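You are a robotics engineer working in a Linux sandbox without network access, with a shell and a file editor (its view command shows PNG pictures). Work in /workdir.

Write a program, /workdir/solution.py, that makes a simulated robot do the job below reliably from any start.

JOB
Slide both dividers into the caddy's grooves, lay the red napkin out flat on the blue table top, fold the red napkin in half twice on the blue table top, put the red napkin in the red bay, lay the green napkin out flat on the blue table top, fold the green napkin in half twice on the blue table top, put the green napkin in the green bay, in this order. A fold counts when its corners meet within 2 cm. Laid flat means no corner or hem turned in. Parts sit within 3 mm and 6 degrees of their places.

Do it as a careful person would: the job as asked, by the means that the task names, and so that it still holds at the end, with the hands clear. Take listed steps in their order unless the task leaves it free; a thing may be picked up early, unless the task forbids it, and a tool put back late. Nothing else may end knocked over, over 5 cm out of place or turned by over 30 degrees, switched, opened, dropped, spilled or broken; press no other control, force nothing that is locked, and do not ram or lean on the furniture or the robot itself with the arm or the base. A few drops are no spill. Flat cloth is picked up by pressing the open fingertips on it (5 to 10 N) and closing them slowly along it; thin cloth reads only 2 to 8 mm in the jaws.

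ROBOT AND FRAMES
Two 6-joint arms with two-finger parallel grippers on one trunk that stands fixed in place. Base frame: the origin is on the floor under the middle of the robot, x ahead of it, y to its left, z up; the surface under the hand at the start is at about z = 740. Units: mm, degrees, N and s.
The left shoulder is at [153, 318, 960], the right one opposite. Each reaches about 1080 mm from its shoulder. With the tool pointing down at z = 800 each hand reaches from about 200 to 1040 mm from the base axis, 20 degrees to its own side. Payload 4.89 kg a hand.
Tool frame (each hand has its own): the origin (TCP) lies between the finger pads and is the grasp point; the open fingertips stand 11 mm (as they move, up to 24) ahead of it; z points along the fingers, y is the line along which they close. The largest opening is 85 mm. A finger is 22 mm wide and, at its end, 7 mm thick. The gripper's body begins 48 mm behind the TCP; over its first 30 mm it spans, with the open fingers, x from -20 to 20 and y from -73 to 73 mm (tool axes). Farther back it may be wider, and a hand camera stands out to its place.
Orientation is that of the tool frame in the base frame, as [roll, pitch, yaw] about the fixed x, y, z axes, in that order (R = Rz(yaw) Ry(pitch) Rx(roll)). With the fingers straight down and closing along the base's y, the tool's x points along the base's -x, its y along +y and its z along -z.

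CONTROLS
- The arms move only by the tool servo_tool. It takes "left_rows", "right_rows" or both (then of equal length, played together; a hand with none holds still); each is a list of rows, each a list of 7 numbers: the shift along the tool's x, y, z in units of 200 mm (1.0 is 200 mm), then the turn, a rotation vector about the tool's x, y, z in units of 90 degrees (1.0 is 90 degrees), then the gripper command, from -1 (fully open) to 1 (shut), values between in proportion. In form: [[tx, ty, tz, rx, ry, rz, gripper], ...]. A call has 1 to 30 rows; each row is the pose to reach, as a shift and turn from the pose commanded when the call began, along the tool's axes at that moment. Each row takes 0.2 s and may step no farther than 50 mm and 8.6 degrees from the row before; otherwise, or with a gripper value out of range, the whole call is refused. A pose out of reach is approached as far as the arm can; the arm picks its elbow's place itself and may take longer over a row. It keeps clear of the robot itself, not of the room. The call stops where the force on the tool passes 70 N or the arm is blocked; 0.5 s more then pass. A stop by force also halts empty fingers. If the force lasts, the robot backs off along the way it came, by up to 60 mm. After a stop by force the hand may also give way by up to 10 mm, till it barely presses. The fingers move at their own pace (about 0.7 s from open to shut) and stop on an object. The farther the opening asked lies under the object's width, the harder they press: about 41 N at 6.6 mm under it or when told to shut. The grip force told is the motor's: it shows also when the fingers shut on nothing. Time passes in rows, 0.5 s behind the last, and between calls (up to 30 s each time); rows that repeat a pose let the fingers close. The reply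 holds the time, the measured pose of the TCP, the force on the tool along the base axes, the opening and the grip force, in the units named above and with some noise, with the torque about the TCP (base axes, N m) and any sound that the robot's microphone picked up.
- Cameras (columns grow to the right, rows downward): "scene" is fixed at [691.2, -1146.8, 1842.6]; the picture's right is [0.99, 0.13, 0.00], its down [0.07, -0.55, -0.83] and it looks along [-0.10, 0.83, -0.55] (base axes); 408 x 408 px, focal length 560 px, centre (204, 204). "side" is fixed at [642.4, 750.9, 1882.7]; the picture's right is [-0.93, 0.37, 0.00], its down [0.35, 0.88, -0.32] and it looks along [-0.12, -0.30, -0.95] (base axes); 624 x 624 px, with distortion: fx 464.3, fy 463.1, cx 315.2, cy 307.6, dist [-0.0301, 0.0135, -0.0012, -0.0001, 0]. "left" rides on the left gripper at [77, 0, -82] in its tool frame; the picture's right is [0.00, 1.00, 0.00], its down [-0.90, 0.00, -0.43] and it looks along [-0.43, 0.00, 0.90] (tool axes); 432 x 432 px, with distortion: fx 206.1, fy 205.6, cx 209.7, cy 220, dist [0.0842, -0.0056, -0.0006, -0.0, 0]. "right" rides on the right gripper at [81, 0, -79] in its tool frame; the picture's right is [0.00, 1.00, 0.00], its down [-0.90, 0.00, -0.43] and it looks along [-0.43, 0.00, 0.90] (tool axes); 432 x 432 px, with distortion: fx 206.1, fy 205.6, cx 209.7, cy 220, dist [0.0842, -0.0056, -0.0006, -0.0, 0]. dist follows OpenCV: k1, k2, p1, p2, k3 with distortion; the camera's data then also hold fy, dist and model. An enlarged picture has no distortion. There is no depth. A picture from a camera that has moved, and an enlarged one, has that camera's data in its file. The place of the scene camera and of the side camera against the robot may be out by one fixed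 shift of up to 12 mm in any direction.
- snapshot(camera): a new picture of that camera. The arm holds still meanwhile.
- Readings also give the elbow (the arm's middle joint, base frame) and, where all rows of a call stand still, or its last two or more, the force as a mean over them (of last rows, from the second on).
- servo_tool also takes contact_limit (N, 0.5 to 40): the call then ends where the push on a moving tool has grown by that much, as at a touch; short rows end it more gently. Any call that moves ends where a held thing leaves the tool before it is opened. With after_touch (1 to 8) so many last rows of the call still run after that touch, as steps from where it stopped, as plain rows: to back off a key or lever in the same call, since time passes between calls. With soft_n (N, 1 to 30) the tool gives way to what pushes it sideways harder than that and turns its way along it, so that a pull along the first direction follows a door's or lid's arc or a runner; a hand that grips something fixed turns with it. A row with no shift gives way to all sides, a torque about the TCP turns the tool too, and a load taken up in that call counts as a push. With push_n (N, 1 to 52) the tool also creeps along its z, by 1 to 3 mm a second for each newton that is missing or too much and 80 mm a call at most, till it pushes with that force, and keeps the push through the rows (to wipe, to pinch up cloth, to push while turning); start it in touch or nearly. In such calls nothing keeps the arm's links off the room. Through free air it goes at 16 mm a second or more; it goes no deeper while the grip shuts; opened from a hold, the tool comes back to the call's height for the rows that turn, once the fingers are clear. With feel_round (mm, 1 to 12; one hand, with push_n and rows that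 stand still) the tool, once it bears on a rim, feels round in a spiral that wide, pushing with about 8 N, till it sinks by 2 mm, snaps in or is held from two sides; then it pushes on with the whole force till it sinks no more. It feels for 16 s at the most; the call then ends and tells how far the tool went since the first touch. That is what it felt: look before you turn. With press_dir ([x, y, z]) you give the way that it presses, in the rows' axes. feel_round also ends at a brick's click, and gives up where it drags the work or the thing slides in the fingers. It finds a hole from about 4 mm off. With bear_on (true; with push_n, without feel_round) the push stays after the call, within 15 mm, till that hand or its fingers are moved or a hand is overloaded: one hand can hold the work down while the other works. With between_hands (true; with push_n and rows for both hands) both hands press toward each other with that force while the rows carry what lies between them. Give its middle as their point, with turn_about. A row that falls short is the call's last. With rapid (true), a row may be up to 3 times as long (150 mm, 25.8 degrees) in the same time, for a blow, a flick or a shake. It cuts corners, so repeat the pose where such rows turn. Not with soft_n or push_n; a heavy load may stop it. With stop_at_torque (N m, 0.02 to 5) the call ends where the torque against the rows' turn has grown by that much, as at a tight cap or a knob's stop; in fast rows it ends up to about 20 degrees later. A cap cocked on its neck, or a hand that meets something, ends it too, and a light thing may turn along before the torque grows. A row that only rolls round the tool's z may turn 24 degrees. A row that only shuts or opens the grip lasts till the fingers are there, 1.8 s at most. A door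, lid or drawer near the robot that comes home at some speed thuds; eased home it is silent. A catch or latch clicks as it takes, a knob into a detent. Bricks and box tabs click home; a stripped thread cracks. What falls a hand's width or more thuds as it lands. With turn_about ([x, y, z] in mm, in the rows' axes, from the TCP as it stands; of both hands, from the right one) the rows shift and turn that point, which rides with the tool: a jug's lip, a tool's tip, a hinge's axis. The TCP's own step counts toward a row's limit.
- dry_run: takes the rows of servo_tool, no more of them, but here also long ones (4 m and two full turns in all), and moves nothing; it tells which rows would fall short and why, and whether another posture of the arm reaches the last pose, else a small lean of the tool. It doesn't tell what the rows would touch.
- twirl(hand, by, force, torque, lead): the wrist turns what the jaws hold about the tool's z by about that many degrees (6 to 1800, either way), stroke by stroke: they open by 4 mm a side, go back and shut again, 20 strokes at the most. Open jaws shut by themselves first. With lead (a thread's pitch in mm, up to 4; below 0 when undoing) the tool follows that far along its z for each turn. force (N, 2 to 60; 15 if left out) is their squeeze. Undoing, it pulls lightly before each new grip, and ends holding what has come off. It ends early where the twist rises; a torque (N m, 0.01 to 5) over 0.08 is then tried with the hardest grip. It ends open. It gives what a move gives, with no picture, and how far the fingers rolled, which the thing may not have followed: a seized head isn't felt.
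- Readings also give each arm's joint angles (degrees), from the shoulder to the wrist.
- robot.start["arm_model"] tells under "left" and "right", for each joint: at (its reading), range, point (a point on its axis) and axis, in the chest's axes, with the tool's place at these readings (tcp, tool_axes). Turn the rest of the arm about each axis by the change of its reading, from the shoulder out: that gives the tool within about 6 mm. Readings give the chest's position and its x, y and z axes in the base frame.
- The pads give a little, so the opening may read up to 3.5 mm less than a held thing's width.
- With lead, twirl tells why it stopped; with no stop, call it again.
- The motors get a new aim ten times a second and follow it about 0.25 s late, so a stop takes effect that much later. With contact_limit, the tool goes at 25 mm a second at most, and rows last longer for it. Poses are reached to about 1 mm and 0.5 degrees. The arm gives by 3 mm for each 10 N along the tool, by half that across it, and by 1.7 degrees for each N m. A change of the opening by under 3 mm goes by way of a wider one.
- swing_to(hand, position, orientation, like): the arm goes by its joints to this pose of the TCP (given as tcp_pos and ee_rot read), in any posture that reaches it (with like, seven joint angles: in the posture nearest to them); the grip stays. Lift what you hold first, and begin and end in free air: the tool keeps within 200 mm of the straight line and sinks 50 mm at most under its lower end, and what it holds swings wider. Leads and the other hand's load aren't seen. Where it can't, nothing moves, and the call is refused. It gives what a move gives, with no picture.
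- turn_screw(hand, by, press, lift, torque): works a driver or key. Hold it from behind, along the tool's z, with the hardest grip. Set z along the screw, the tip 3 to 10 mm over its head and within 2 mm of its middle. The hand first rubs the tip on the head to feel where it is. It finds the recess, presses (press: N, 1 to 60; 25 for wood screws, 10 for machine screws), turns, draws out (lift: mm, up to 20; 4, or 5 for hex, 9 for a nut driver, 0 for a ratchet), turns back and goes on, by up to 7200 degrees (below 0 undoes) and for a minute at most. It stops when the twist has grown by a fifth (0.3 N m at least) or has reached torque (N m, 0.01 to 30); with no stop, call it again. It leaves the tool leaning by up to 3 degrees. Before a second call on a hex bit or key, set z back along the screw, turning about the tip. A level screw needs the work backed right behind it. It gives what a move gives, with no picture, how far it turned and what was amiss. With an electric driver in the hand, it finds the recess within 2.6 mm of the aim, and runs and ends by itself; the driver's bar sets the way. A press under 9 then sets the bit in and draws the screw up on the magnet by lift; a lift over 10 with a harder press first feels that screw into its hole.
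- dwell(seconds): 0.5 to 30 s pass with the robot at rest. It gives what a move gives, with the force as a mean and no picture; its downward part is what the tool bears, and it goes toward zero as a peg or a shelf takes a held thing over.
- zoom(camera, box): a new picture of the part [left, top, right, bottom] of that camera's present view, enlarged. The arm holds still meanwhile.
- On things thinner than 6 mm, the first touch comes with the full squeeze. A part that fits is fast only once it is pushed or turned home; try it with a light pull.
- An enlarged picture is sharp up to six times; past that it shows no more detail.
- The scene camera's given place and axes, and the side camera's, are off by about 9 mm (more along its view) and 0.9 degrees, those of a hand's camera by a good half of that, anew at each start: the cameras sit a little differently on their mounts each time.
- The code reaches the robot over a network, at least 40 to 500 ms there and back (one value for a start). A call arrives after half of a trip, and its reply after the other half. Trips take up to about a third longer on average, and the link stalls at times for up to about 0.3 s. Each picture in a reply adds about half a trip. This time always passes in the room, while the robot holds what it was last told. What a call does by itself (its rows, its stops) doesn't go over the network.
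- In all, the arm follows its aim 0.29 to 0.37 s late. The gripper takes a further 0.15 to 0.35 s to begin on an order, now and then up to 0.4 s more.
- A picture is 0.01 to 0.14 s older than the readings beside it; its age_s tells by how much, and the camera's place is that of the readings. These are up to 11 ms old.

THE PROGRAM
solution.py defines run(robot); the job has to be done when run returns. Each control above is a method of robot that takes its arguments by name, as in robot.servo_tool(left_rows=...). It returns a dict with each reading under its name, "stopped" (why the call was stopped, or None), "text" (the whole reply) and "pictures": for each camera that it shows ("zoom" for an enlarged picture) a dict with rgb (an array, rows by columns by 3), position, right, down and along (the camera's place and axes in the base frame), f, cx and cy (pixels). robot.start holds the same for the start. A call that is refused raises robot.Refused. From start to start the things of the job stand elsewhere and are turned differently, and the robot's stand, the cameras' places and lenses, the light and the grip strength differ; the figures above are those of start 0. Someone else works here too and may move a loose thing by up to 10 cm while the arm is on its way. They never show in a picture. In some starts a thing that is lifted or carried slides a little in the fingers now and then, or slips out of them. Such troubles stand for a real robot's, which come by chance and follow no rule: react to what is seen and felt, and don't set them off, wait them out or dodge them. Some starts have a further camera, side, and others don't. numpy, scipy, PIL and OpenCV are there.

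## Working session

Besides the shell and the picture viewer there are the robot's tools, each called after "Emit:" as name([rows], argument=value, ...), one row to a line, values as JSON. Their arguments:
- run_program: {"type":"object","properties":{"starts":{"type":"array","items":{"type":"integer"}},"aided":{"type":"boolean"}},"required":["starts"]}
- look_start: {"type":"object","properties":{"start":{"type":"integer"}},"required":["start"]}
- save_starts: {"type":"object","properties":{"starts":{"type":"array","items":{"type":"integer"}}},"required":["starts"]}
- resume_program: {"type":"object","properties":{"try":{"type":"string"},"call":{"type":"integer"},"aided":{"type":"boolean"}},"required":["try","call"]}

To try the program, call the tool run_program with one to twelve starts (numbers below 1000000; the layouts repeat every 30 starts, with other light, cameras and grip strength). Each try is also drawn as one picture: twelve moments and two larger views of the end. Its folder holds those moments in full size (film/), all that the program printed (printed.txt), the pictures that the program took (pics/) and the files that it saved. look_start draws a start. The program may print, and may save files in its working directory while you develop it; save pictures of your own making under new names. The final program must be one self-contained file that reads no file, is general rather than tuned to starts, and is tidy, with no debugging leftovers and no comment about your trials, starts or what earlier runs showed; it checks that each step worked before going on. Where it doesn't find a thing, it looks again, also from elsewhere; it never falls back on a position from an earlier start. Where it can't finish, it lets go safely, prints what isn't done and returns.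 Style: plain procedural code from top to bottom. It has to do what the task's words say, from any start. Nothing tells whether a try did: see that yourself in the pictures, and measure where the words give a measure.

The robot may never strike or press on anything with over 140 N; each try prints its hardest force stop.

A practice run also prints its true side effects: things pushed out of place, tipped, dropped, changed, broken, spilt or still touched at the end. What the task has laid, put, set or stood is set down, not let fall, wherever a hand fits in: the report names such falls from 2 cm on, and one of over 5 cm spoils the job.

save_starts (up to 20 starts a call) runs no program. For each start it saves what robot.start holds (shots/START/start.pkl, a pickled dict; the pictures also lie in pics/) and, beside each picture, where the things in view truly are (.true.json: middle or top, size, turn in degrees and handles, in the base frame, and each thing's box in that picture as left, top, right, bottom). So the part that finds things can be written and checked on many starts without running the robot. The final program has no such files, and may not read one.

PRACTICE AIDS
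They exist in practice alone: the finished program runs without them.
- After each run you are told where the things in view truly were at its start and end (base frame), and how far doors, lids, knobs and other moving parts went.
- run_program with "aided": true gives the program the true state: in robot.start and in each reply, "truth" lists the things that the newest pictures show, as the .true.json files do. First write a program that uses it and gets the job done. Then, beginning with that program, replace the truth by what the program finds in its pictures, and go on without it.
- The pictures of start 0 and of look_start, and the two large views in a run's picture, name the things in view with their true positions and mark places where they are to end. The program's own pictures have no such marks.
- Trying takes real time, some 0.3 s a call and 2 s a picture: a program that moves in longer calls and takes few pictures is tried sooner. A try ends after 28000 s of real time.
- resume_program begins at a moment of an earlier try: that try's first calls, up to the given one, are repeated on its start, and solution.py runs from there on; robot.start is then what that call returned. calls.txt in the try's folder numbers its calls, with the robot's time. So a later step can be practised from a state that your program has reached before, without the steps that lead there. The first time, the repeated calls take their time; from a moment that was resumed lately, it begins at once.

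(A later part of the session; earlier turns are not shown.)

```bash
cd /workdir; cat lib0.py lib1.py per0.py
```

```text
import numpy as np, time, cv2
from scipy.spatial.transform import Rotation as Rot
S = {}
def pose(h):
    r = S['r']
    return np.array(r[h+'_tcp_pos'], float), Rot.from_euler('xyz', r[h+'_ee_rot'], degrees=True).as_matrix()
def rot(axis, deg):
    a = np.array(axis, float); return Rot.from_rotvec(a/np.linalg.norm(a)*deg, degrees=True).as_matrix()
def down(yaw, pitch=0):
    return rot([0,0,1], yaw) @ rot([0,1,0], -pitch) @ np.diag([-1., 1, -1])
def tip(w): return np.sqrt(57.15**2-(w/2-4.9)**2)-32.6
def play(paths, **opt):
    n = max(len(p) for p in paths.values())
    for k in range(0, n, 30):
        args = {}
        for h, path in paths.items():
            p0, R0 = pose(h) if k == 0 else paths[h][min(k, len(path))-1][:2]
            rows = []
            for i in range(k, min(n, k+30)):
                p, R, w = path[min(i, len(path)-1)]
                rows.append([float(v) for v in list(R0.T@(p-p0)/200)+list(Rot.from_matrix(R0.T@R).as_rotvec(degrees=True)/90)+[np.clip(1-2*w/85,-1,1)]])
            args[h+'_rows'] = rows; S['w'][h] = w
        S['r'] = S['robot'].servo_tool(**args, **opt)
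        if S['r']['stopped']: print('  stopped:', S['r']['stopped']); break
    return S['r']['stopped']
def route(ways, step=45, turn=8):
    cur = {h: (*pose(h), S['w'][h]) for h in ways}; out = {h: [] for h in ways}
    for i in range(max(len(w) for w in ways.values())):
        nxt = {}; n = 1
        for h in ways:
            t = ways[h][min(i, len(ways[h])-1)]; t = list(t)+[None]*(3-len(t)) if isinstance(t, tuple) else [t, None, None]
            t = [cur[h][j] if t[j] is None else t[j] for j in range(3)]; t[0] = np.array(t[0], float); nxt[h] = t
            n = max(n, np.linalg.norm(t[0]-cur[h][0])/step, Rot.from_matrix(cur[h][1].T@t[1]).magnitude()*57.3/turn)
        n = int(np.ceil(n))
        for h in ways:
            (p0, R0, w0), (p1, R1, w1) = cur[h], nxt[h]; rv = Rot.from_matrix(R0.T@R1).as_rotvec()
            out[h] += [(p0+(p1-p0)*k/n, R0@Rot.from_rotvec(rv*k/n).as_matrix(), w0+(w1-w0)*k/n) for k in range(1, n+1)]
        cur = nxt
    return out
def go(h, *ways, step=45, turn=8, **opt): return play(route({h: ways}, step, turn), **opt)
def go2(l, r, step=45, turn=8, **opt): return play(route({'left': l, 'right': r}, step, turn), **opt)
def grip(h, w, n=4, **opt):
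    hs = [h] if isinstance(h, str) else h
    return play({h: [(*pose(h), S['w'][h]+(w-S['w'][h])*k/n) for k in range(1, n+1)]+[(*pose(h), w)]*2 for h in hs}, **opt)
def up(h, dz, **k): return go(h, pose(h)[0]+[0, 0, dz], **k)
def things(name, r=None): return [t for t in (r or S['r']).get('truth', []) if t['name'] == name]
def st(h, tag=''):
    r = S['r']; print(tag, h, r['clock'], r[h+'_tcp_pos'], r[h+'_ee_rot'], 'F', r[h+'_force'], 'w', r[h+'_gripper_width'], r[h+'_grip_force'], 'real', round(time.time()-S['t0']))
def nap(c, tag=''):
    t = things(c+' napkin')
    if not t: t = things(c+' napkin', S['robot'].snapshot(camera='side'))
    t = t[0]; print(tag, c, np.array(t['own_corners']).astype(int).tolist(), 'open', t['lies_open'], 'top', t['top_z'], {k: v for k, v in t.items() if k not in ('name','centre','corners','own_corners','lies_open','top_z','box')})
    return np.array(t['own_corners'])
def px(p, X):
    d = np.asarray(X, float)-p['position']; z = d@p['along']; x = d@p['right']/z; y = d@p['down']/z
    s = 1+p['dist'][0]*(x*x+y*y)+p['dist'][1]*(x*x+y*y)**2 if 'dist' in p else 1
    return np.array([p['f']*x*s+p['cx'], p['f']*y*s+p['cy']]), z
def see(cam, X, size):
    if cam in ('left', 'right'):
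        p0, R0 = pose(cam); p = dict(position=p0+R0@[79,0,-80], right=R0@[0,1,0], down=R0@[-.902,0,-.431], along=R0@[-.431,0,.902], f=206., cx=210, cy=220, dist=[.084,-.0056]); n = 432
    else:
        p = S['fixed'][cam]; n = p['rgb'].shape[0]
    c, z = px(p, X); a = min(max(size/2*p['f']/z, 20), n/2); c = np.clip(c, a, n-a)
    return S['robot'].zoom(camera=cam, box=[int(v) for v in (c[0]-a, c[1]-a, c[0]+a, c[1]+a)])['pictures']['zoom']
def aim(eye, target, upv=(0,0,1)):
    a = np.array(target, float)-eye; a /= np.linalg.norm(a); r = np.cross(a, upv); r /= np.linalg.norm(r); d = np.cross(a, r)
    R = np.stack([r, d, a], 1)@np.array([[0,1,0],[-.902,0,-.431],[-.431,0,.902]])
    R = Rot.from_matrix(R).as_matrix()
    return np.array(eye)-R@[79,0,-80], R
def pinch(h, xy, R, w=30, f=7, n=8, z0=740, lift=60):
    t = np.array([xy[0], xy[1], z0])-R[:, 2]*tip(w)
    go(h, (t+[0,0,lift], R, w), t+[0,0,8])
    o = {'press_dir': [float(v) for v in R.T@[0,0,-1]]} if R[2,2] > -.999 else {}
    go(h, t+[0,0,-8], step=3, contact_limit=3); st(h, 'touch')
    grip(h, w, 3, push_n=f, **o); st(h, 'press')
    grip(h, 0, n, push_n=f, **o); st(h, 'shut')
def begin(robot):
    S['robot'] = robot; S['t0'] = time.time(); S['r'] = robot.start
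    if 'left_tcp_pos' not in S['r']: S['r'] = robot.dwell(seconds=0.5)
    S['w'] = {h: (0 if S['r'][h+'_grip_force'] > 5 else S['r'][h+'_gripper_width']) for h in ('left', 'right')}
    S['fixed'] = {c: robot.start['pictures'].get(c) or robot.snapshot(camera=c)['pictures'][c] for c in ('side', 'scene')}
def pinch(h, xy, R, w=30, sink=2.0, n=8, z0=741, lift=60):
    t = np.array([xy[0], xy[1], z0])-R[:, 2]*tip(w)
    go(h, (t+[0,0,lift], R, w), t+[0,0,10])
    go(h, t+[0,0,-sink], step=4); st(h, 'touch')
    go(h, *[(pose(h)[0]+[0,0,(k%2)*.3+tip(w*(1-k/n))-tip(w)], None, w*(1-k/n)) for k in range(1, n+1)]); st(h, 'shut')
def top(x, y, size=480, z=1150):
    go('left', ((x-10, y, z), down(0)))
    return see('left', (x, y, 740), size)
def unit(v): v = np.array(v, float); return v/np.linalg.norm(v)
def ang(v): return np.degrees(np.arctan2(v[1], v[0]))
def wrap(a, lo=-180, per=360): return (a-lo) % per+lo
def A(*v): return np.array(v, float)
def release(hs, w=30, dz=60):
    hs = [hs] if isinstance(hs, str) else hs
    play(route({h: [(pose(h)[0], None, w), pose(h)[0]+[0,0,15], pose(h)[0]+[0,0,dz]] for h in hs}, step=25))
def pinch2(T, w=30, sink=2.0, n=2, z0=741, lift=70):
    t = {h: A(T[h][0][0], T[h][0][1], z0)-T[h][1][:, 2]*tip(w) for h in T}
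    play(route({h: [(t[h]+[0,0,lift], T[h][1], w), t[h]+[0,0,10]] for h in T}))
    play(route({h: [t[h]+[0,0,-sink]] for h in T}, step=4))
    for h in T: st(h, 'touch')
    play({h: [(pose(h)[0], pose(h)[1], w*(1-k/n)) for k in range(1, n+1)]+[(*pose(h), 0)] for h in T})
    for h in T: st(h, 'shut')
def yaw_of(h): R = pose(h)[1]; return ang(R[:, 1])-90
def pinch2(T, w=30, sink=2.0, n=1, z0=741, lift=70):
    t = {h: A(T[h][0][0], T[h][0][1], z0)-T[h][1][:, 2]*tip(w) for h in T}
    play(route({h: [(t[h]+[0,0,lift], T[h][1], w), t[h]+[0,0,10]] for h in T}))
    play(route({h: [t[h]+[0,0,-sink]] for h in T}, step=4))
    for h in T: st(h, 'touch')
    play({h: [(pose(h)[0], pose(h)[1], w*(1-k/n)) for k in range(1, n+1)] for h in T})
    for h in T: st(h, 'shut')
import time
import cv2
import numpy as np
from scipy.spatial.transform import Rotation
S = {}
TIP = 24.0
SHOULDER = {'left': np.array([60., 420, 960]), 'right': np.array([60., -420, 960])}
def vec(*v): return np.hstack(v).astype(float)
def unit(v): return np.asarray(v, float) / np.linalg.norm(v)
def heading(v): return np.degrees(np.arctan2(v[1], v[0]))
def towards(a): return vec(np.cos(np.radians(a)), np.sin(np.radians(a)))
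def wrap(a, low=-180, period=360): return (a - low) % period + low
def tip_ahead(w): return np.sqrt(57.15 ** 2 - (w / 2 - 4.9) ** 2) - 32.6
def measured(hand):
    r = S['reply']
    return vec(r[hand + '_tcp_pos']), Rotation.from_euler('xyz', r[hand + '_ee_rot'], degrees=True).as_matrix()
def tool_pose(hand, aim):
    """aim = x, y, z of the fingertips, yaw, lean x, lean y, opening"""
    out = aim[:2] - SHOULDER[hand][:2]
    tilts = np.radians(np.arange(0, 35, 0.25))
    ahead = np.sqrt(out @ out - 127 ** 2) - 266 * np.sin(tilts) - 100 * np.cos(tilts)
    high = aim[2] + 266 * np.cos(tilts) - 100 * np.sin(tilts) - SHOULDER[hand][2]
    need = np.degrees(tilts[np.argmax(np.r_[np.hypot(ahead, high)[:-1], 0] < 820)])
    lean = aim[4:6] + (unit(out) * max(0, need - aim[4:6] @ unit(out)) if need else 0)
    R = (Rotation.from_rotvec([lean[1] * -1, lean[0], 0], degrees=True).inv() * Rotation.from_euler('z', aim[3], degrees=True)).as_matrix() @ np.diag([-1., 1, -1])
    return aim[:3] - R[:, 2] * TIP, R
def play(paths, **opt):
    n = max(len(p) for p in paths.values())
    base = {h: tool_pose(h, S[h]) for h in paths}
    for k in range(0, n, 30):
        args = {}
        for h, path in paths.items():
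            p0, R0 = base[h]; rows = []
            for i in range(k, min(n, k + 30)):
                S[h] = path[min(i, len(path) - 1)]
                p, R = tool_pose(h, S[h])
                rows.append(vec(R0.T @ (p - p0) / 200, Rotation.from_matrix(R0.T @ R).as_rotvec(degrees=True) / 90, np.clip(1 - 2 * S[h][6] / 85, -1, 1)).tolist())
            args[h + '_rows'] = rows; base[h] = p, R
        t0 = S['reply']['clock']
        S['reply'] = S['robot'].servo_tool(**args, **opt)
        if S.get('verbose') or S['reply']['clock'] - t0 > len(rows) * .2 + 3 or 'short' in S['reply']['text']: print('   text', len(rows), round(S['reply']['clock'] - t0, 1), ' | '.join(l for l in S['reply']['text'].split('\n') if not l.startswith(('clock', 'left_', 'right_', 'chest', 'left joints', 'right joints')))[:500])
        if S['reply']['stopped']:
            if 'as was asked' not in S['reply']['stopped']: print('  stopped:', S['reply']['stopped'])
            for h in paths: sync(h)
            break
    for h in paths:
        e = np.linalg.norm(measured(h)[0] - tool_pose(h, S[h])[0])
        if e > 6: print('  off', h, e); sync(h)
    return S['reply']['stopped']
def sync(h, w=None):
    p, R = measured(h); z = R[:, 2]
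    tilt = np.degrees(np.arccos(np.clip(-z[2], -1, 1))); lean = unit(z[:2]) * tilt if tilt > 1 else np.zeros(2)
    flat = Rotation.from_rotvec([-lean[1], lean[0], 0], degrees=True).as_matrix() @ R
    j = S['reply'][h + '_joint angles']; near = j[6] - j[0] if h == 'left' else j[0] - j[6]
    S[h] = vec(p + z * TIP, wrap(heading(flat[:, 1]) - 90, near - 180), lean, S[h][6] if w is None else w)
def to(at=None, z=None, yaw=None, lean=None, w=None, by=None): return dict(at=at, z=z, yaw=yaw, lean=lean, w=w, by=by)
def move(step=45, turn=7.5, **kw):
    ways = {h: kw.pop(h) for h in ('left', 'right') if h in kw}
    now = {h: S[h] for h in ways}; paths = {h: [] for h in ways}
    for i in range(max(map(len, ways.values()))):
        goal = {h: now[h].copy() for h in ways}; n = 1
        for h, g in goal.items():
            if i < len(ways[h]):
                t = ways[h][i]
                for key, part in (('at', slice(0, 2)), ('z', 2), ('yaw', 3), ('lean', slice(4, 6)), ('w', 6)):
                    if t[key] is not None: g[part] = t[key]
                if t['by'] is not None: g[:3] += t['by']
            n = max(n, np.linalg.norm(g[:3] - now[h][:3]) / step, np.linalg.norm(g[3:6] - now[h][3:6]) / turn)
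        n = int(np.ceil(n - 1e-6))
        while True:
            part = {h: [now[h] + (goal[h] - now[h]) * k / n for k in range(n + 1)] for h in ways}
            poses = [[tool_pose(h, a) for a in part[h]] for h in ways]
            if all(np.linalg.norm(a[0] - b[0]) < 47 and Rotation.from_matrix(a[1].T @ b[1]).magnitude() < np.radians(7.8) for p in poses for a, b in zip(p, p[1:])): break
            n += 1
        for h in ways: paths[h] += part[h][1:]
        now = goal
    return play(paths, **kw)
def each(hands, *ways, **kw): return move(**{h: list(ways) for h in hands}, **kw)
def st(h, tag=''):
    r = S['reply']; p, R = measured(h); print(tag, h, r['clock'], (p+R[:, 2]*TIP).round(1), 'F', r[h+'_force'], 'w', r[h+'_gripper_width'], r[h+'_grip_force'], 'real', round(time.time()-S['t0']))
def things(name, r=None): return [t for t in (r or S['reply']).get('truth', []) if t['name'] == name]
def nap(c, tag=''):
    t = things(c+' napkin')
    if not t: t = things(c+' napkin', S['robot'].snapshot(camera='side'))
    t = t[0]; print(tag, c, np.array(t['own_corners']).astype(int).tolist(), 'open', t['lies_open'], 'top', t['top_z'], {k: v for k, v in t.items() if k not in ('name','centre','corners','own_corners','lies_open','top_z','box')} or '')
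    return np.array(t['own_corners'])
def see(cam, X, size):
    if cam in ('left', 'right'):
        p0, R0 = measured(cam); p = dict(position=p0+R0@[79,0,-80], right=R0@[0,1,0], down=R0@[-.902,0,-.431], along=R0@[-.431,0,.902], f=206., cx=210, cy=220, dist=[.084,-.0056,0,0,0]); n = 432
    else:
        p = S['fixed'][cam]; n = p['rgb'].shape[0]
    c = project(p, X); z = (np.array(X)-p['position'])@p['along']; a = min(max(size/2*p['f']/z, 20), n/2); c = np.clip(c, a, n-a)
    return S['robot'].zoom(camera=cam, box=[int(v) for v in (c[0]-a, c[1]-a, c[0]+a, c[1]+a)])['pictures']['zoom']
def begin(robot):
    S['robot'] = robot; S['t0'] = time.time(); S['reply'] = robot.start
    if 'left_tcp_pos' not in S['reply']: S['reply'] = robot.dwell(seconds=0.5)
    for h in ('left', 'right'): sync(h, 0 if S['reply'][h+'_gripper_width'] < 6 else S['reply'][h+'_gripper_width'])
    S['fixed'] = {c: robot.start['pictures'].get(c) or robot.snapshot(camera=c)['pictures'][c] for c in ('side', 'scene')}
def pinch(T, w=36, z0=741, sink=3.0, lift=60, tries=3, least=1.0):
    T = dict(T)
    for attempt in range(tries):
        z = z0 + tip_ahead(w) - TIP
        move(**{h: [to(T[h][0], z + lift, T[h][1], T[h][2] if len(T[h]) > 2 else (0, 0), w), to(z=z + 8)] for h in T})
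        each(T, to(z=z - sink), step=4)
        for h in T: st(h, 'down')
        each(T, *[to(w=v, z=z0 + tip_ahead(v) - TIP - sink) for v in np.linspace(w, 0, int(w / 6) + 1)[1:]])
        for h in T: st(h, 'shut')
        weak = [h for h in T if S['reply'][h + '_grip_force'] < 20]
        if weak:
            each(weak, to(w=6), to(w=0))
            for h in weak: st(h, 'again')
        T = {h: T[h] for h in T if S['reply'][h + '_gripper_width'] < least}
        if not T: return True
        each(T, to(w=w), to(by=(0, 0, 20))); w += 6; lift = 20
def look(hand, colour, at, size=480, yaw=0, z=1120):
    move(**{hand: [to(vec(at) - towards(yaw) * (10 if hand == 'left' else 100), z, yaw, (0, 0), 85)]})
    v = cloth_view(top_view(see(hand, vec(at, 740), size), (335, 880, 160, 845), 741), colour)
    cs = find_corners(v); print('corners', [(k['tip'].round().tolist(), round(k['score'], 2), k['shade']) for k in cs if k['score'] > .6])
    return v, cs
def snap(cs, colour, ids):
    c = nap(colour)[:, :2]
    k = min(cs, key=lambda k: min(np.linalg.norm(k['tip'] - c[i]) for i in ids) - 10*k['score'])
    i = min(ids, key=lambda i: np.linalg.norm(k['tip'] - c[i])); print('snap', i, (k['tip']-c[i]).round(1))
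    k['tip'] = c[i]; k['b'] = heading(k['hems'][0] + k['hems'][1]); return k
def tipview(h, size=110): return see(h, S[h][:3] + [0, 0, 5], size)
def spread(T, wide=60, sink=2.0, z0=741):
    p = {h: S[h][:2].copy() for h in T}
    move(**{h: [to(p[h] + T[h] * v / 2, z0 + tip_ahead(v) - TIP - sink, w=v) for v in np.repeat(np.arange(6, wide + 1, 6), 2)] for h in T})
def iron(h, tip, b):
    d = towards(b)
    move(**{h: [to(vec(tip) + 62 * d, 810, wrap(b - 90, -90, 180), (0, 0), 0), to(z=765)]})
    move(**{h: [to(vec(tip) + 34 * d, 748), to(vec(tip) + 20 * d, 744), to(vec(tip) + 16 * d, 738.5), to(vec(tip) + 10 * d), to(z=760)]}, step=8)
    move(**{h: [to(z=820)]})
def pair(mid, z, axis, gap, lean=(0, 0)):
    d = towards(axis) * gap / 2
    return to(vec(mid) + d, z, axis - 180, lean), to(vec(mid) - d, z, axis, lean)
def both(*poses, **kw): return move(left=[p[0] for p in poses], right=[p[1] for p in poses], **kw)
from scipy import ndimage
CHECK = 11.5
def project(pic, points):
    d = np.asarray(points, float) - pic['position']
    depth = np.maximum(d @ pic['along'], 1e-3)
    x, y = d @ pic['right'] / depth, d @ pic['down'] / depth
    if 'dist' in pic:
        k1, k2, p1, p2, k3 = pic['dist']
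        r = np.minimum(x * x + y * y, 4)
        s = 1 + k1 * r + k2 * r * r + k3 * r ** 3
        x, y = x * s + 2 * p1 * x * y + p2 * (r + 2 * x * x), y * s + p1 * (r + 2 * y * y) + 2 * p2 * x * y
    return np.stack([pic['f'] * x + pic['cx'], pic.get('fy', pic['f']) * y + pic['cy']], -1)
def top_view(pic, box, z, step=1.0):
    xs, ys = np.arange(box[0], box[1], step), np.arange(box[2], box[3], step)
    X, Y = np.meshgrid(xs, ys, indexing='ij')
    uv = project(pic, np.stack([X, Y, np.full(X.shape, z)], -1)).astype(np.float32)
    n = pic['rgb'].shape[0]
    seen = ((uv >= 0) & (uv <= n - 1)).all(-1)
    rgb = cv2.remap(np.ascontiguousarray(pic['rgb']), uv[..., 0], uv[..., 1], cv2.INTER_LINEAR, borderMode=cv2.BORDER_REPLICATE).astype(np.float32) + 2
    return dict(rgb=rgb, seen=seen, origin=np.array([xs[0], ys[0]]), step=step)
def sample(view, layer, points):
    ij = (np.asarray(points) - view['origin']) / view['step']
    return ndimage.map_coordinates(layer, [ij[..., 0], ij[..., 1]], order=1, mode='nearest')
def cloth_view(view, colour):
    log = np.log(cv2.GaussianBlur(view['rgb'], (0, 0), 0.7 / view['step']))
    u, v, light = log[..., 2] - log[..., 0], log[..., 2] - log[..., 1], log.max(-1)
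    usable = view['seen'] & (light > np.percentile(light[view['seen']], 80) - 0.9)
    table = usable & (u > np.percentile(u[usable], 85) - 0.1)
    du, dv = np.median(u[table]) - u, np.median(v[table]) - v
    mask = usable & (np.maximum(du, 1.5 * dv) > 0.15)
    mask = ndimage.binary_opening(ndimage.binary_fill_holes(ndimage.binary_closing(mask, iterations=1)), iterations=1)
    tint = (du - dv - 0.14) * (1 if colour == 'red' else -1)
    labels, n = ndimage.label(mask)
    best = 1 + np.argmax(ndimage.sum((tint > 0.25) * 1. - (tint < -0.25), labels, range(1, n + 1)))
    mask = labels == best
    lo, hi = np.percentile(tint[mask], [12, 90])
    view['ink'] = np.sqrt(np.clip((tint - lo) / (hi - lo), 0, 1))
    view['mask'] = mask
    c = max(cv2.findContours(mask.astype(np.uint8), cv2.RETR_EXTERNAL, cv2.CHAIN_APPROX_NONE)[0], key=len)[:, 0, ::-1] * view['step'] + view['origin']
    c = ndimage.gaussian_filter1d(c, 1.0 / view['step'], axis=0, mode='wrap')
    s = np.r_[0, np.cumsum(np.linalg.norm(np.diff(c, axis=0), axis=1))]
    view['outline'] = np.stack([np.interp(np.arange(0, s[-1]), s, c[:, k]) for k in (0, 1)], 1)
    return view
def cross(a, b): return a[..., 0] * b[..., 1] - a[..., 1] * b[..., 0]
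def fit_line(points):
    mid = points.mean(0); d = np.linalg.svd(points - mid, full_matrices=False)[2][0]
    return mid, d * np.sign(d @ (points[-1] - points[0]))
def find_corners(view):
    c = view['outline']; n = len(c)
    a, b = np.roll(c, 12, 0) - c, np.roll(c, -12, 0) - c
    turn = np.degrees(np.arctan2(cross(b, a) * np.sign(cross(c, np.roll(c, -1, 0)).sum()), (a * b).sum(1))) % 360
    found = []
    g = (np.arange(12) + 0.5) / 4
    U, V = np.meshgrid(g, g, indexing='ij')
    for i in np.flatnonzero((turn == ndimage.minimum_filter1d(turn, 15, mode='wrap')) & (turn < 130)):
        best = None
        for reach in (16, 30):
            (p, e1), (q, e2) = (fit_line(c[(i + s * np.arange(3, reach)) % n]) for s in (1, -1))
            if abs(cross(e1, e2)) < 0.75: continue
            tip_ = p + e1 * cross(q - p, e2) / cross(e1, e2)
            if np.linalg.norm(tip_ - c[i]) > 6: continue
            for s1 in (9, 10.2, 11.5, 12.6):
                for s2 in (9, 10.2, 11.5, 12.6):
                    ink = sample(view, view['ink'], tip_ + U[..., None] * e1 * s1 + V[..., None] * e2 * s2)
                    for k1 in (0, 1):
                        for k2 in (0, 1):
                            score = np.corrcoef(ink.ravel(), ((U.astype(int) + k1) % 2 + (V.astype(int) + k2) % 2).ravel())[0, 1]
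                            if best is None or score > best['score']:
                                best = dict(tip=tip_, hems=(e1, e2), shade=k1 + k2, score=score, index=i, size=(s1, s2))
        if best: found.append(best)
    return sorted(found, key=lambda k: -k['score'])
```

```bash
cd /workdir; for r in 005 006 007 008 009 010 011 012 013 014 015 016 017 018 019 020 021 022 023 024 025 026 027 028 029 030; do echo "== $r"; head -3 runs/${r}_start0/calls.txt | cut -c1-100 | tail -1; tail -1 runs/${r}_start0/calls.txt | cut -c1-100; done; ls runs/030_start0 runs/033_start0; python3 -m pyflakes --version
```

```text
== 005
3 8.3 s servo_tool
33 62.7 s zoom
== 006
3 8.3 s servo_tool
45 89.3 s zoom
== 007
3 8.3 s servo_tool
52 92.2 s zoom
== 008
3 8.3 s servo_tool
51 95.7 s zoom
== 009
3 8.3 s servo_tool
74 136.9 s zoom
== 010
3 8.3 s servo_tool
81 140.1 s servo_tool
== 011
3 8.3 s servo_tool
59 126.2 s servo_tool
== 012
3 8.3 s servo_tool
54 104.1 s zoom
== 013
3 8.3 s servo_tool
61 90.9 s servo_tool
== 014
3 8.3 s servo_tool
50 93.5 s zoom
== 015
3 8.3 s servo_tool
63 119.2 s zoom
== 016
3 8.3 s servo_tool
76 124.3 s zoom
== 017
3 8.3 s servo_tool
102 160.0 s zoom
== 018
3 8.3 s servo_tool
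98 154.3 s zoom
== 019
3 8.3 s servo_tool
100 181.0 s zoom
== 020
3 8.3 s servo_tool
113 202.0 s zoom
== 021
3 8.3 s servo_tool
121 235.6 s zoom
== 022
3 8.3 s servo_tool
134 220.3 s zoom
== 023
3 8.3 s servo_tool
120 216.4 s zoom
== 024
3 8.3 s servo_tool
121 220.8 s zoom
== 025
3 8.3 s servo_tool
128 228.7 s zoom
== 026
3 8.3 s servo_tool
148 263.0 s zoom
== 027
3 8.3 s servo_tool
142 262.7 s zoom
== 028
3 8.3 s servo_tool
148 241.4 s zoom
== 029
3 8.3 s servo_tool
150 256.4 s zoom
== 030
3 8.3 s servo_tool
144 254.8 s zoom
runs/030_start0:
calls.txt
film.png
printed.txt
solution.py

runs/033_start0:
calls.txt
film.png
log.txt
printed.txt
solution.py
python3.13: No module named pyflakes
```

```bash
cd /workdir; for r in 012 013 014 015 016 017 018 019 020 021; do echo "=========== $r"; sed -n '/^def run/,$p' runs/${r}_start0/solution.py; echo "--- printed"; cut -c1-190 runs/${r}_start0/printed.txt | head -24; done
```

```text
=========== 012
def run(robot):
    begin(robot); col = 'red'
    v, cs = look('left', col, (470, 690), 300, z=1000)
    k = snap(cs, col, [2]); b = k['b']
    P = k['tip'] + 62 * towards(b - 45) + 22 * towards(b + 45)
    pinch({'left': (P, wrap(b - 270, -150))})
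    move(left=[to(z=900), to((460, 540), 1140), to((410, 240), 1130, -45)], step=40); robot.dwell(seconds=1)
    move(left=[to((415, 245), 1085), to((650, 470), 780), to((690, 510), 746)], step=35)
    v, cs = look('right', col, (480, 300), 330, 45, 1000)
    k = snap(cs, col, [0]); b = k['b']
    pinch({'right': (k['tip'] + 26 * towards(b), wrap(b - 90))})
    move(left=[to(by=(-25, -25, 100)), to((660, 505), 1010, 0), to((660, 515))], right=[to(z=840), to((660, 200), 1010, 0)], step=35); st('left'); st('right'); nap(col)
    see('scene', (660, 350, 900), 450)
    move(left=[to((655, 515), 960), to((460, 515), 780), to((400, 515), 744)], right=[to((655, 200), 960), to((460, 200), 780), to((400, 200), 744)], step=30); st('left'); st('right')
    move(left=[to(w=30), to(by=(0, 0, 60))])
    v, cs = look('left', col, (520, 400), 400)
    k = snap(cs, col, [1, 3]); b = k['b']
    pinch({'left': (k['tip'] + 26 * towards(b), wrap(b - 270))})
    move(left=[to(by=(-30, -20, 100)), to((360, 440), 1070, -45), to((360, 451))], right=[to(z=840), to((360, 205), 1070, 45)], step=35); st('left'); st('right'); nap(col)
    see('side', (360, 330, 900), 450)
    move(left=[to((365, 451), 1010), to((620, 451), 775), to((700, 451), 743)], right=[to((365, 205), 1010), to((620, 205), 775), to((700, 205), 743)], step=30); st('left'); st('right'); nap(col)
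    move(left=[to(w=30, by=vec(towards(45) * 15, 0)), to(by=(0, 0, 60))], right=[to(w=30, by=vec(towards(-45) * 15, 0)), to(by=(0, 0, 60))])
    move(right=[to((400, -100), 950, 0)])
    v, cs = look('left', col, (570, 330), 420); nap(col)
--- printed
corners [([436.0, 595.0], np.float64(0.92), 2)]
 red [[462, 781, 741], [390, 681, 764], [434, 593, 741], [567, 773, 741]] open 0.31 top 801.0 
snap 2 [2.2 1.5]
shut left 49.2 [499.5 602.5 741.3] F [1.1, 0.2, 0.9] w 1.7 23.2 real 18
corners [([497.0, 219.0], np.float64(0.94), 0), ([496.0, 384.0], np.float64(0.69), 0)]
 red [[503, 227, 745], [560, 312, 752], [735, 512, 750], [534, 397, 741]] open 0.39 top 774.0 
snap 0 [-6.2 -7.7]
shut right 72.3 [521.2 246.1 741.1] F [1.1, -0.5, 4.9] w 0.1 27.0 real 96
 left 75.5 [ 659.3  517.4 1010.6] F [-0.6, 0.2, -0.6] w 1.7 41.1 real 108
 right 75.5 [ 661.5  200.7 1006. ] F [-0.7, -0.1, 0.0] w 0.1 26.8 real 108
 red [[643, 404, 741], [660, 493, 773], [649, 556, 967], [669, 568, 823]] open 0.16 top 1027.0 
 left 79.1 [400.8 514.9 744. ] F [0.0, -1.0, 0.7] w 1.7 41.3 real 123
 right 79.1 [398.4 199.9 747. ] F [-0.2, 0.3, 0.3] w 0.1 27.3 real 123
corners [([621.0, 403.0], np.float64(0.92), 0), ([414.0, 577.0], np.float64(0.86), 2), ([671.0, 563.0], np.float64(0.78), 0)]
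 red [[620, 404, 745], [631, 503, 741], [412, 581, 741], [558, 505, 741]] open 0.35 top 782.0 
snap 1 [39.9 59.9]
shut left 88.3 [612.8 484.9 743.4] F [-0.3, 0.1, 6.2] w 1.4 41.2 real 145
 left 92.0 [ 359.3  450.8 1067.2] F [-0.4, -0.7, 0.3] w 1.4 40.9 real 163
 right 92.0 [ 359.   203.4 1070. ] F [0.4, -0.2, -0.2] w 0.1 27.0 real 163
 red [[339, 393, 1015], [365, 515, 913], [312, 483, 827], [372, 407, 871]] open 0.13 top 1086.0 
 left 96.5 [701.8 450.9 743.8] F [0.8, -0.4, 0.2] w 1.4 40.5 real 187
 right 96.5 [700.7 206.4 742.1] F [0.0, -0.1, -0.9] w 0.1 27.4 real 187
 red [[674, 368, 746], [583, 509, 760], [449, 436, 741], [521, 386, 743]] open 0.3 top 785.0 
corners [([720.0, 369.0], np.float64(0.93), 0), ([455.0, 432.0], np.float64(0.92), 2)]
=========== 013
def run(robot):
    begin(robot); col = 'red'
    for w, sink, n in ((24, 2, 1), (24, 3.5, 4), (30, 3.5, 1)):
        c = nap(col); b = 46; P = c[0][:2] + 26 * towards(b)
        z = 741 + tip_ahead(w) - TIP
        move(right=[to(P, z + 40, b - 90, (0, 0), w), to(z=z + 10)])
        move(right=[to(z=z - sink)], step=4); st('right', 'down'); print(S['reply']['right_ee_rot'], S['reply']['right_ft_torque'])
        see('right', vec(P, 741), 90)
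        move(right=[to(w=w * (1 - k / n)) for k in range(1, n + 1)]); st('right', 'shut')
        see('right', vec(P, 741), 90)
        move(right=[to(by=(0, 0, 30))]); st('right', 'up'); nap(col)
        see('right', vec(P, 760), 120)
        move(right=[to(z=744), to(w=30), to(by=(0, 0, 30))])
--- printed
 red [[503, 227, 745], [560, 312, 752], [735, 512, 750], [534, 397, 741]] open 0.39 top 774.0 
down right 70.8 [521.4 245.9 741.4] F [-0.8, -0.4, 3.9] w 24.7 0.1 real 17
[179.8, 0.3, 136.0] [0.01, -0.02, 0.01]
shut right 72.7 [521.4 246.5 741.3] F [1.1, -0.4, 8.2] w 0.1 26.8 real 25
up right 73.8 [520.3 244.8 765.3] F [-0.1, -1.9, -0.4] w 0.1 27.0 real 31
 red [[503, 228, 741], [557, 311, 750], [735, 513, 751], [533, 397, 741]] open 0.39 top 773.0 
 red [[503, 228, 741], [557, 311, 750], [735, 513, 751], [533, 397, 741]] open 0.39 top 773.0 
down right 78.2 [521.  247.5 741.2] F [-1.5, -1.2, 6.2] w 23.9 0.0 real 46
[179.8, -0.1, 136.0] [0.02, -0.05, -0.02]
shut right 80.5 [522.7 247.8 741.4] F [1.1, 3.2, 12.9] w 0.7 41.2 real 55
up right 81.5 [520.1 246.2 760.5] F [0.9, -0.3, 0.0] w 0.7 40.8 real 59
 red [[506, 231, 753], [554, 309, 748], [735, 512, 752], [533, 397, 741]] open 0.37 top 774.0 
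 red [[504, 226, 741], [556, 311, 747], [735, 513, 751], [533, 397, 741]] open 0.38 top 773.0 
down right 86.1 [523.1 245.7 741.1] F [-0.2, -1.2, 8.2] w 30.0 0.1 real 74
[179.4, 0.1, 135.9] [-0.05, -0.01, -0.03]
shut right 87.8 [523.5 246.3 741.3] F [1.6, 1.2, 14.9] w 0.7 3.9 real 81
  stopped: stopped in row 1 (right hand): the held thing left the tool; the commanded pose is now the measured one
up right 89.1 [520.2 243.5 757.5] F [1.0, 0.3, 0.0] w 0.0 0.0 real 86
 red [[506, 225, 741], [555, 313, 745], [735, 514, 750], [533, 398, 741]] open 0.38 top 772.0 
=========== 014
def run(robot):
    begin(robot); col = 'red'
    c = nap(col); b = 46
    pinch({'right': (c[0][:2] + 34 * towards(b), wrap(b - 90))})
    move(left=[to(by=(-25, -25, 100)), to((660, 490), 1010, 0), to((660, 500))], right=[to(z=840), to((660, 200), 1010, 0)], step=35); st('left'); st('right'); nap(col)
    see('scene', (660, 350, 900), 450)
    move(left=[to((655, 500), 960), to((460, 500), 780), to((400, 500), 744)], right=[to((655, 200), 960), to((460, 200), 780), to((400, 200), 744)], step=30); st('left'); st('right')
    move(left=[to(w=30), to(by=(0, 0, 60))])
    v, cs = look('left', col, (520, 400), 400); nap(col)
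--- printed
 red [[503, 227, 745], [560, 312, 752], [735, 512, 750], [534, 397, 741]] open 0.39 top 774.0 
down right 71.0 [527.9 250.4 740.2] F [-0.8, -0.1, 6.3] w 36.3 0.3 real 21
shut right 74.1 [528.  250.6 741.6] F [-0.4, 0.9, 4.5] w 0.0 28.2 real 37
down right 78.8 [528.2 250.6 739.4] F [-0.2, -1.6, 5.9] w 41.7 0.2 real 58
shut right 82.6 [529.  250.9 741.8] F [0.2, 0.9, 5.0] w 1.5 40.9 real 72
 left 85.7 [ 658.5  501.  1010.4] F [-0.4, -1.3, -0.3] w 1.6 41.1 real 86
 right 85.7 [ 660.6  198.7 1009.9] F [0.3, 0.5, 0.2] w 1.5 40.9 real 86
 red [[662, 198, 1006], [689, 355, 811], [652, 524, 956], [636, 395, 854]] open 0.19 top 1027.0 
 left 89.3 [399.1 500.1 744.4] F [-0.2, -0.6, -0.7] w 1.6 40.5 real 101
 right 89.3 [401.7 198.  744.3] F [-0.7, 0.6, -0.1] w 1.5 40.5 real 101
corners [([621.0, 345.0], np.float64(0.92), 1), ([417.0, 557.0], np.float64(0.86), 2)]
 red [[404, 196, 741], [618, 344, 744], [414, 560, 741], [499, 366, 741]] open 0.54 top 768.0 
=========== 015
def run(robot):
    begin(robot); col = 'red'
    c = nap(col); b = 178
    pinch({'left': (c[1][:2] + 34 * towards(b), wrap(b - 270))}, w=42)
    move(left=[to((560, 380), 860, -70), to((380, 460), 1060, -45)], right=[to((400, 230), 860, 20), to((380, 240), 1060, 45)], step=35); st('left'); st('right'); nap(col)
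    see('scene', (380, 350, 900), 450)
    each(('left', 'right'), to(by=(0, 0, -50)), to(by=(265, 0, -250)), to(by=(35, 0, -14)), step=30); st('left'); st('right'); nap(col)
    see('side', (560, 350, 740), 450)
    move(left=[to(w=50, by=(14, 14, 2)), to(by=(5, 5, 60))], right=[to(w=50, by=(14, -14, 2)), to(by=(5, -5, 60))], step=6)
    move(right=[to((500, -50), 1000, 0)])
    v, cs = look('left', col, (560, 350), 460); nap(col)
--- printed
 red [[404, 196, 741], [618, 344, 744], [414, 560, 741], [499, 366, 741]] open 0.54 top 768.0 
down left 98.8 [586.  344.8 739.2] F [-2.1, 0.1, 7.8] w 42.7 1.1 real 19
shut left 101.9 [585.6 344.9 741.4] F [1.0, -1.7, 6.6] w 1.9 40.5 real 30
 left 105.2 [ 380.2  460.6 1059.4] F [0.4, -1.0, -0.3] w 1.9 41.0 real 44
 right 105.2 [ 378.2  241.1 1060.3] F [-0.4, 0.8, 0.7] w 1.7 40.4 real 44
 red [[381, 242, 1057], [386, 464, 1047], [337, 502, 799], [344, 233, 828]] open 0.18 top 1069.0 
 left 109.4 [680.4 459.7 745.6] F [-0.5, -0.3, 0.5] w 1.9 41.0 real 62
 right 109.4 [679.2 240.2 746.1] F [0.0, -0.8, -0.5] w 1.7 40.2 real 62
 red [[682, 241, 742], [690, 467, 741], [402, 492, 741], [432, 214, 771]] open 0.89 top 771.0 
corners [([406.0, 488.0], np.float64(0.92), 2), ([695.0, 477.0], np.float64(0.73), 1)]
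 red [[689, 234, 741], [700, 478, 741], [403, 491, 741], [433, 214, 771]] open 0.91 top 771.0 
=========== 016
def run(robot):
    begin(robot); col = 'red'; H = ('left', 'right')
    out = {'left': towards(45), 'right': towards(-45)}
    for h in H: tipview(h)
    each(H, to(z=739.5), step=3)
    for h in H: st(h); tipview(h)
    p = {h: S[h][:2].copy() for h in H}
    for ws in ((6, 12, 18, 24), (30, 36, 42, 48)):
        move(**{h: [to(p[h] + out[h] * v / 2, 741 + tip_ahead(v) - TIP - 2, w=v) for v in np.repeat(ws, 2)] for h in H})
        for h in H: st(h); tipview(h)
    each(H, to(by=(0, 0, 60)), step=10)
    move(right=[to((500, -50), 1000, 0)])
    v, cs = look('left', col, (560, 350), 460); nap(col)
--- printed
 left 111.3 [680.9 460.  741.5] F [-0.6, -0.3, 1.6] w 2.0 40.6 real 9
 right 111.3 [679.4 241.1 742.2] F [0.8, -0.4, 3.7] w 1.8 40.7 real 10
 left 113.8 [689.4 468.4 741.3] F [0.2, -0.7, 4.2] w 23.9 0.1 real 18
 right 113.8 [687.6 233.4 741.1] F [-1.5, 1.0, 3.3] w 24.0 0.6 real 19
 left 116.3 [698.6 476.4 738.1] F [-1.6, -0.2, 6.4] w 47.8 0.4 real 27
 right 116.3 [696.1 224.9 738.5] F [-1.2, 1.3, 5.3] w 47.9 0.8 real 29
corners [([412.0, 492.0], np.float64(0.92), 2), ([713.0, 489.0], np.float64(0.89), 1), ([719.0, 207.0], np.float64(0.81), 0)]
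 red [[716, 206, 741], [715, 491, 741], [409, 496, 741], [435, 215, 771]] open 0.94 top 771.0 
=========== 017
def run(robot):
    begin(robot); col = 'red'
    move(left=[to((560, 600), 1000)])
    for tip, b in (((411, 196), 45), ((718, 198), 135)):
        move(right=[to(vec(tip) + 52 * towards(b), 830, b - 90, (0, 0), 85)])
        see('right', vec(tip, 745) + vec(20 * towards(b), 0), 150); see('scene', vec(tip, 745), 150)
        move(right=[to(w=0), to(z=780), to(z=748)])
        move(right=[to(z=739.5)], step=3); st('right'); tipview('right')
        spread({'right': -towards(b)}); st('right'); tipview('right')
        move(right=[to(z=830), to(vec(tip) + 52 * towards(b), w=85)], step=20)
        see('right', vec(tip, 745) + vec(20 * towards(b), 0), 150); nap(col)
    move(right=[to((500, -50), 1000, 0)])
    v, cs = look('left', col, (560, 350), 460); nap(col)
--- printed
 right 133.8 [446.9 233.1 740.9] F [-1.3, -1.1, 4.2] w 0.1 33.1 real 15
 right 138.7 [427.3 211.8 735.6] F [1.6, 0.0, 5.7] w 60.6 1.4 real 29
 red [[682, 170, 741], [681, 460, 741], [375, 460, 741], [396, 174, 770]] open 0.97 top 770.0 
 right 148.3 [681.4 233.9 741. ] F [-0.4, 0.1, 3.5] w 0.0 32.6 real 48
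 right 153.1 [702.  213.2 735.5] F [-1.5, 0.6, 4.7] w 60.7 1.7 real 64
 red [[682, 169, 741], [680, 460, 741], [374, 460, 741], [395, 174, 770]] open 0.97 top 770.0 
corners [([383.0, 457.0], np.float64(0.9), 2), ([680.0, 458.0], np.float64(0.89), 1), ([397.0, 162.0], np.float64(0.85), 1), ([686.0, 170.0], np.float64(0.84), 0)]
 red [[682, 169, 741], [680, 460, 741], [374, 460, 741], [395, 174, 770]] open 0.97 top 770.0 
=========== 018
def run(robot):
    begin(robot); col = 'red'
    move(left=[to((560, 600), 1000)])
    B = vec(435, 215, 755)
    for yaw in (-45, 45, 135):
        move(right=[to(B[:2] + 30 * towards(yaw), 810, yaw, (0, 0), 85)])
        see('right', B, 100)
    move(right=[to(z=850), to((453, 238), 830, -45, w=0), to(z=750)], left=[to((560, 380), 800, 0, w=0), to(z=748)])
    move(right=[to(z=743.5)], left=[to(z=739)], step=3); st('left'); st('right'); tipview('right')
    for k in range(3):
        move(right=[to(by=(-14, -14, 0))], step=4); st('right'); tipview('right'); nap(col)
    move(right=[to(z=739)], step=3); st('right')
    move(right=[to(z=810), to(B[:2] + 30 * towards(-45), w=85)]); see('right', B, 100); nap(col)
--- printed
 left 145.5 [560.7 379.9 741.1] F [-0.3, -0.6, 4.2] w 0.0 33.3 real 34
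 right 145.5 [452.6 237.4 743.3] F [-0.6, -0.4, 0.6] w 0.0 33.1 real 34
 right 147.3 [438.6 223.6 742.7] F [-0.6, 0.1, -0.2] w 0.0 32.7 real 42
 red [[716, 206, 741], [715, 491, 741], [409, 496, 741], [423, 201, 755]] open 0.95 top 755.0 
 right 149.1 [424.6 210.  743.1] F [-0.5, 0.1, 0.2] w 0.0 32.8 real 49
 red [[710, 200, 741], [713, 491, 741], [406, 491, 741], [409, 190, 754]] open 0.97 top 754.0 
 right 150.9 [410.8 196.1 743.6] F [1.0, 1.7, 0.2] w 0.0 32.5 real 58
 red [[685, 192, 741], [704, 484, 741], [398, 473, 741], [395, 179, 756]] open 0.92 top 756.0 
 right 152.1 [411.1 196.3 741. ] F [0.4, 0.3, 5.5] w 0.0 33.1 real 65
 red [[674, 188, 741], [699, 482, 741], [394, 465, 741], [433, 251, 746]] open 0.79 top 764.0 
=========== 019
def run(robot):
    begin(robot); col = 'red'; H = ('left', 'right')
    move(left=[to((560, 600), 1000)])
    iron('right', (411, 196), 45); nap(col)
    c = nap(col); iron('right', c[0][:2], 135); nap(col)
    move(right=[to((500, -50), 1000, 0)])
    v, cs = look('left', col, (560, 350), 460); c = nap(col)[:, :2]
    L, R = (c[1] + c[2]) / 2, (c[0] + c[3]) / 2; d = unit(L - R); a = heading(d) - 90
    pinch({'left': (L - 14 * d, a - 90), 'right': (R + 14 * d, a + 90)}, w=36)
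    each(H, to(by=(0, 0, 160)), step=20); st('left'); st('right'); nap(col)
    see('scene', (560, 350, 820), 400)
    each(H, to(by=(-30, 0, 0)), to(by=(0, 0, -20)), to(by=(40, 0, -20)), to(by=(115, 0, -110)), to(by=(25, 0, -3)), step=15); st('left'); st('right'); nap(col)
    for h in H: tipview(h)
    each(H, to(w=20), to(), to(by=(6, 0, 3)), to(by=(25, 0, 2)), to(by=(0, 0, 50)), step=8)
    move(right=[to((500, -50), 1000, 0)])
    v, cs = look('left', col, (620, 350), 400); c = nap(col)[:, :2]
--- printed
 red [[716, 206, 741], [713, 491, 741], [407, 494, 741], [420, 196, 757]] open 0.96 top 757.0 
 red [[716, 206, 741], [713, 491, 741], [407, 494, 741], [420, 196, 757]] open 0.96 top 757.0 
 red [[723, 200, 742], [713, 491, 741], [408, 491, 741], [422, 196, 757]] open 0.94 top 757.0 
corners [([411.0, 486.0], np.float64(0.91), 2), ([425.0, 188.0], np.float64(0.89), 1), ([713.0, 488.0], np.float64(0.88), 1), ([727.0, 200.0], np.float64(0.82), 0)]
 red [[723, 200, 742], [713, 491, 741], [408, 491, 741], [422, 196, 757]] open 0.94 top 757.0 
down left 153.7 [561.9 477.5 740. ] F [0.0, -0.5, 10.3] w 36.7 1.5 real 42
down right 153.7 [571.6 210.9 740. ] F [-1.3, -1.3, 7.0] w 36.4 0.4 real 42
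shut left 162.9 [562.3 477.6 741.3] F [-0.3, 0.5, 5.1] w 2.0 40.9 real 68
shut right 162.9 [572.2 211.4 741.3] F [-0.8, -1.8, 7.7] w 2.2 41.1 real 68
 left 165.2 [561.7 477.4 897.3] F [-0.1, 0.2, -0.6] w 2.0 41.4 real 78
 right 165.2 [572.3 210.4 897.6] F [0.5, 1.7, -0.4] w 1.4 40.9 real 78
 red [[567, 190, 763], [569, 489, 759], [553, 498, 759], [534, 205, 773]] open 0.09 top 912.0 
 left 170.0 [711.1 477.4 744.4] F [0.3, -0.8, 0.4] w 2.0 41.0 real 98
 right 170.0 [721.1 210.6 745.3] F [-0.6, -0.5, 0.3] w 1.4 40.8 real 98
 red [[591, 184, 741], [576, 487, 741], [573, 493, 741], [590, 192, 758]] open 0.48 top 760.0 
corners [([727.0, 499.0], np.float64(0.93), 2), ([574.0, 483.0], np.float64(0.91), 2), ([607.0, 181.0], np.float64(0.91), 0)]
 red [[602, 182, 741], [575, 482, 741], [573, 484, 741], [613, 185, 756]] open 0.5 top 756.0 
=========== 020
def run(robot):
    begin(robot); col = 'red'; H = ('left',)
    c = nap(col)[:, :2]
    L, R = (c[1] + c[2]) / 2, c[0]; d = unit(L - R); a = heading(d) - 90
    mid = (L + R) / 2 + 70 * towards(a)
    pinch({'left': (mid, a)}, w=50, least=2.0)
    each(H, to(by=(0, 0, 160)), step=20); st('left'); nap(col)
    see('scene', (650, 340, 820), 300); see('side', (650, 340, 820), 300)
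    each(H, to(by=(0, -30, 0)), to(by=(0, 0, -20)), to(by=(0, 40, -20)), to(by=(0, 115, -108)), to(by=(0, 25, -3)), step=15); st('left'); nap(col)
    see('scene', (650, 420, 760), 300)
    each(H, to(w=20), to(), to(by=(0, 6, 3)), to(by=(0, 25, 2)), to(by=(0, 0, 50)), step=8)
    v, cs = look('left', col, (650, 430), 300); c = nap(col)[:, :2]
--- printed
 red [[602, 182, 741], [575, 482, 741], [573, 484, 741], [613, 185, 756]] open 0.5 top 756.0 
down left 185.2 [660.  337.9 738.4] F [-2.0, -0.1, 7.1] w 49.8 0.6 real 6
shut left 188.4 [659.5 338.4 741.6] F [-0.2, 1.0, 7.4] w 2.4 40.6 real 16
 left 190.7 [658.4 339.1 898.5] F [1.1, 0.4, -1.4] w 2.4 41.0 real 23
 red [[607, 304, 763], [592, 336, 762], [580, 330, 778], [635, 293, 779]] open 0.11 top 923.0 
 left 195.7 [658.  488.9 747.4] F [0.0, -0.3, 0.7] w 2.4 41.1 real 43
 red [[602, 346, 747], [601, 349, 741], [573, 382, 742], [631, 357, 762]] open 0.25 top 784.0 
corners [([607.0, 346.0], np.float64(0.88), 0), ([733.0, 519.0], np.float64(0.71), 1), ([576.0, 380.0], np.float64(0.68), 2), ([587.0, 518.0], np.float64(0.68), 0)]
 red [[604, 349, 750], [602, 349, 741], [573, 381, 742], [628, 375, 760]] open 0.28 top 771.0 
=========== 021
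def run(robot):
    begin(robot); col = 'red'; H = ('left', 'right')
    move(left=[to((560, 600), 1000)])
    c = nap(col); d = towards(45); tip = c[3][:2] - 4 * d
    move(right=[to(tip + 8 * d, 800, -45, w=0), to(z=765)])
    move(right=[to(z=738)], step=6); st('right'); nap(col)
    robot.dwell(seconds=5)
    move(right=[to(z=790)], step=15); nap(col)
    move(right=[to(tip + 28 * d), to(z=760)])
    move(right=[to(z=736)], step=6); st('right'); nap(col)
    move(right=[to(z=790)], step=15); c = nap(col)[:, :2]
    L, R = (c[1] + c[2]) / 2, (c[0] + c[3]) / 2 - [4, 0]; d = unit(L - R); a = heading(d) - 90
    pinch({'left': (L - 14 * d, a - 90), 'right': (R + 14 * d, a + 90)}, w=36)
    each(H, to(by=(0, 0, 160)), step=20); st('left'); st('right'); nap(col)
    each(H, to(by=(30, 0, 0)), to(by=(0, 0, -20)), to(by=(-40, 0, -20)), to(by=(-115, 0, -110)), to(by=(-25, 0, -3)), step=15); st('left'); st('right'); nap(col)
    each(H, to(w=20), to(), to(by=(-6, 0, 3)), to(by=(-25, 0, 2)), to(by=(0, 0, 50)), step=8)
    move(right=[to((500, -50), 1000, 0)])
    v, cs = look('left', col, (490, 350), 400); c = nap(col)[:, :2]
    L, R = (c[1] + c[2]) / 2, (c[0] + c[3]) / 2; d = unit(L - R); a = heading(d) - 90; mid = (L + R) / 2
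    pinch({'left': (mid - 134 * towards(a), a), 'right': (mid - 14 * towards(a), a + 180)}, w=50, least=1.5)
    each(H, to(by=(0, 0, 160)), step=20); st('left'); st('right'); nap(col)
    see('scene', (490, 340, 820), 300); see('side', (490, 340, 820), 300)
    each(H, to(by=(0, 30, 0)), to(by=(0, 0, -20)), to(by=(0, -40, -20)), to(by=(0, -105, -108)), to(by=(0, -15, -3)), step=15); st('left'); st('right'); nap(col)
    see('side', (490, 280, 760), 300)
    each(H, to(w=20), to(), to(by=(0, -6, 3)), to(by=(0, -20, 2)), to(by=(0, 0, 60)), step=8)
    move(right=[to((600, -50), 1000)])
    v, cs = look('left', col, (490, 280), 300); c = nap(col)[:, :2]
--- printed
 red [[723, 200, 742], [713, 491, 741], [408, 491, 741], [422, 196, 757]] open 0.94 top 757.0 
 right 148.2 [425.3 199.6 741. ] F [-0.5, -1.2, 6.2] w 0.1 29.3 real 10
 red [[723, 200, 742], [713, 491, 741], [408, 491, 741], [419, 193, 740]] open 0.95 top 753.0 
 red [[723, 200, 742], [713, 491, 741], [408, 491, 741], [422, 196, 757]] open 0.94 top 757.0 
 right 157.8 [439.7 213.6 740.9] F [-2.0, 0.1, 10.5] w 0.1 28.9 real 30
 red [[723, 200, 742], [713, 491, 741], [408, 491, 741], [419, 193, 744]] open 0.95 top 753.0 
 red [[723, 200, 742], [713, 491, 741], [408, 491, 741], [422, 196, 756]] open 0.94 top 756.0 
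down left 165.5 [561.8 476.  740.1] F [-2.1, 0.2, 7.2] w 36.1 0.9 real 40
down right 165.5 [569.  212.8 740.1] F [-0.8, -1.2, 6.5] w 36.0 0.1 real 40
shut left 169.0 [562.1 475.9 741.3] F [-1.5, -0.3, 7.3] w 2.2 40.9 real 49
shut right 169.0 [568.8 212.8 741.2] F [-0.2, -0.9, 5.3] w 1.9 40.3 real 49
 left 171.3 [561.3 476.4 898.3] F [-0.1, -0.1, -0.4] w 2.2 40.8 real 57
 right 171.3 [568.2 212.7 898.1] F [0.1, -0.7, -0.1] w 1.9 40.9 real 57
 red [[580, 192, 762], [575, 491, 760], [561, 500, 760], [546, 206, 767]] open 0.09 top 912.0 
 left 176.0 [411.6 475.7 744.3] F [0.7, -0.6, 0.2] w 2.2 40.5 real 76
 right 176.0 [419.  212.  745.9] F [-0.7, 0.4, 0.4] w 1.9 40.7 real 76
 red [[556, 195, 741], [549, 495, 741], [544, 503, 741], [553, 200, 741]] open 0.5 top 759.0 
corners [([401.0, 495.0], np.float64(0.93), 1), ([410.0, 191.0], np.float64(0.93), 0), ([560.0, 196.0], np.float64(0.88), 0)]
 red [[556, 195, 741], [550, 495, 741], [545, 503, 741], [553, 200, 741]] open 0.51 top 752.0 
down left 194.9 [418.5 343.1 738.2] F [-0.4, -0.3, 3.5] w 50.2 1.9 real 104
down right 194.9 [537.4 349.1 738.8] F [0.4, 1.1, 4.9] w 49.9 0.5 real 104
shut left 208.5 [419.  343.5 742.2] F [3.9, 0.2, -1.2] w 6.9 5.6 real 163
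shut right 208.5 [536.9 349.8 742.2] F [-2.3, 1.0, 4.8] w 8.3 16.6 real 163
  stopped: stopped in row 2 (left hand): the force on the tool passed its limit at 70 N (the readings are from after the stop); the commanded pose is now the measured one
```

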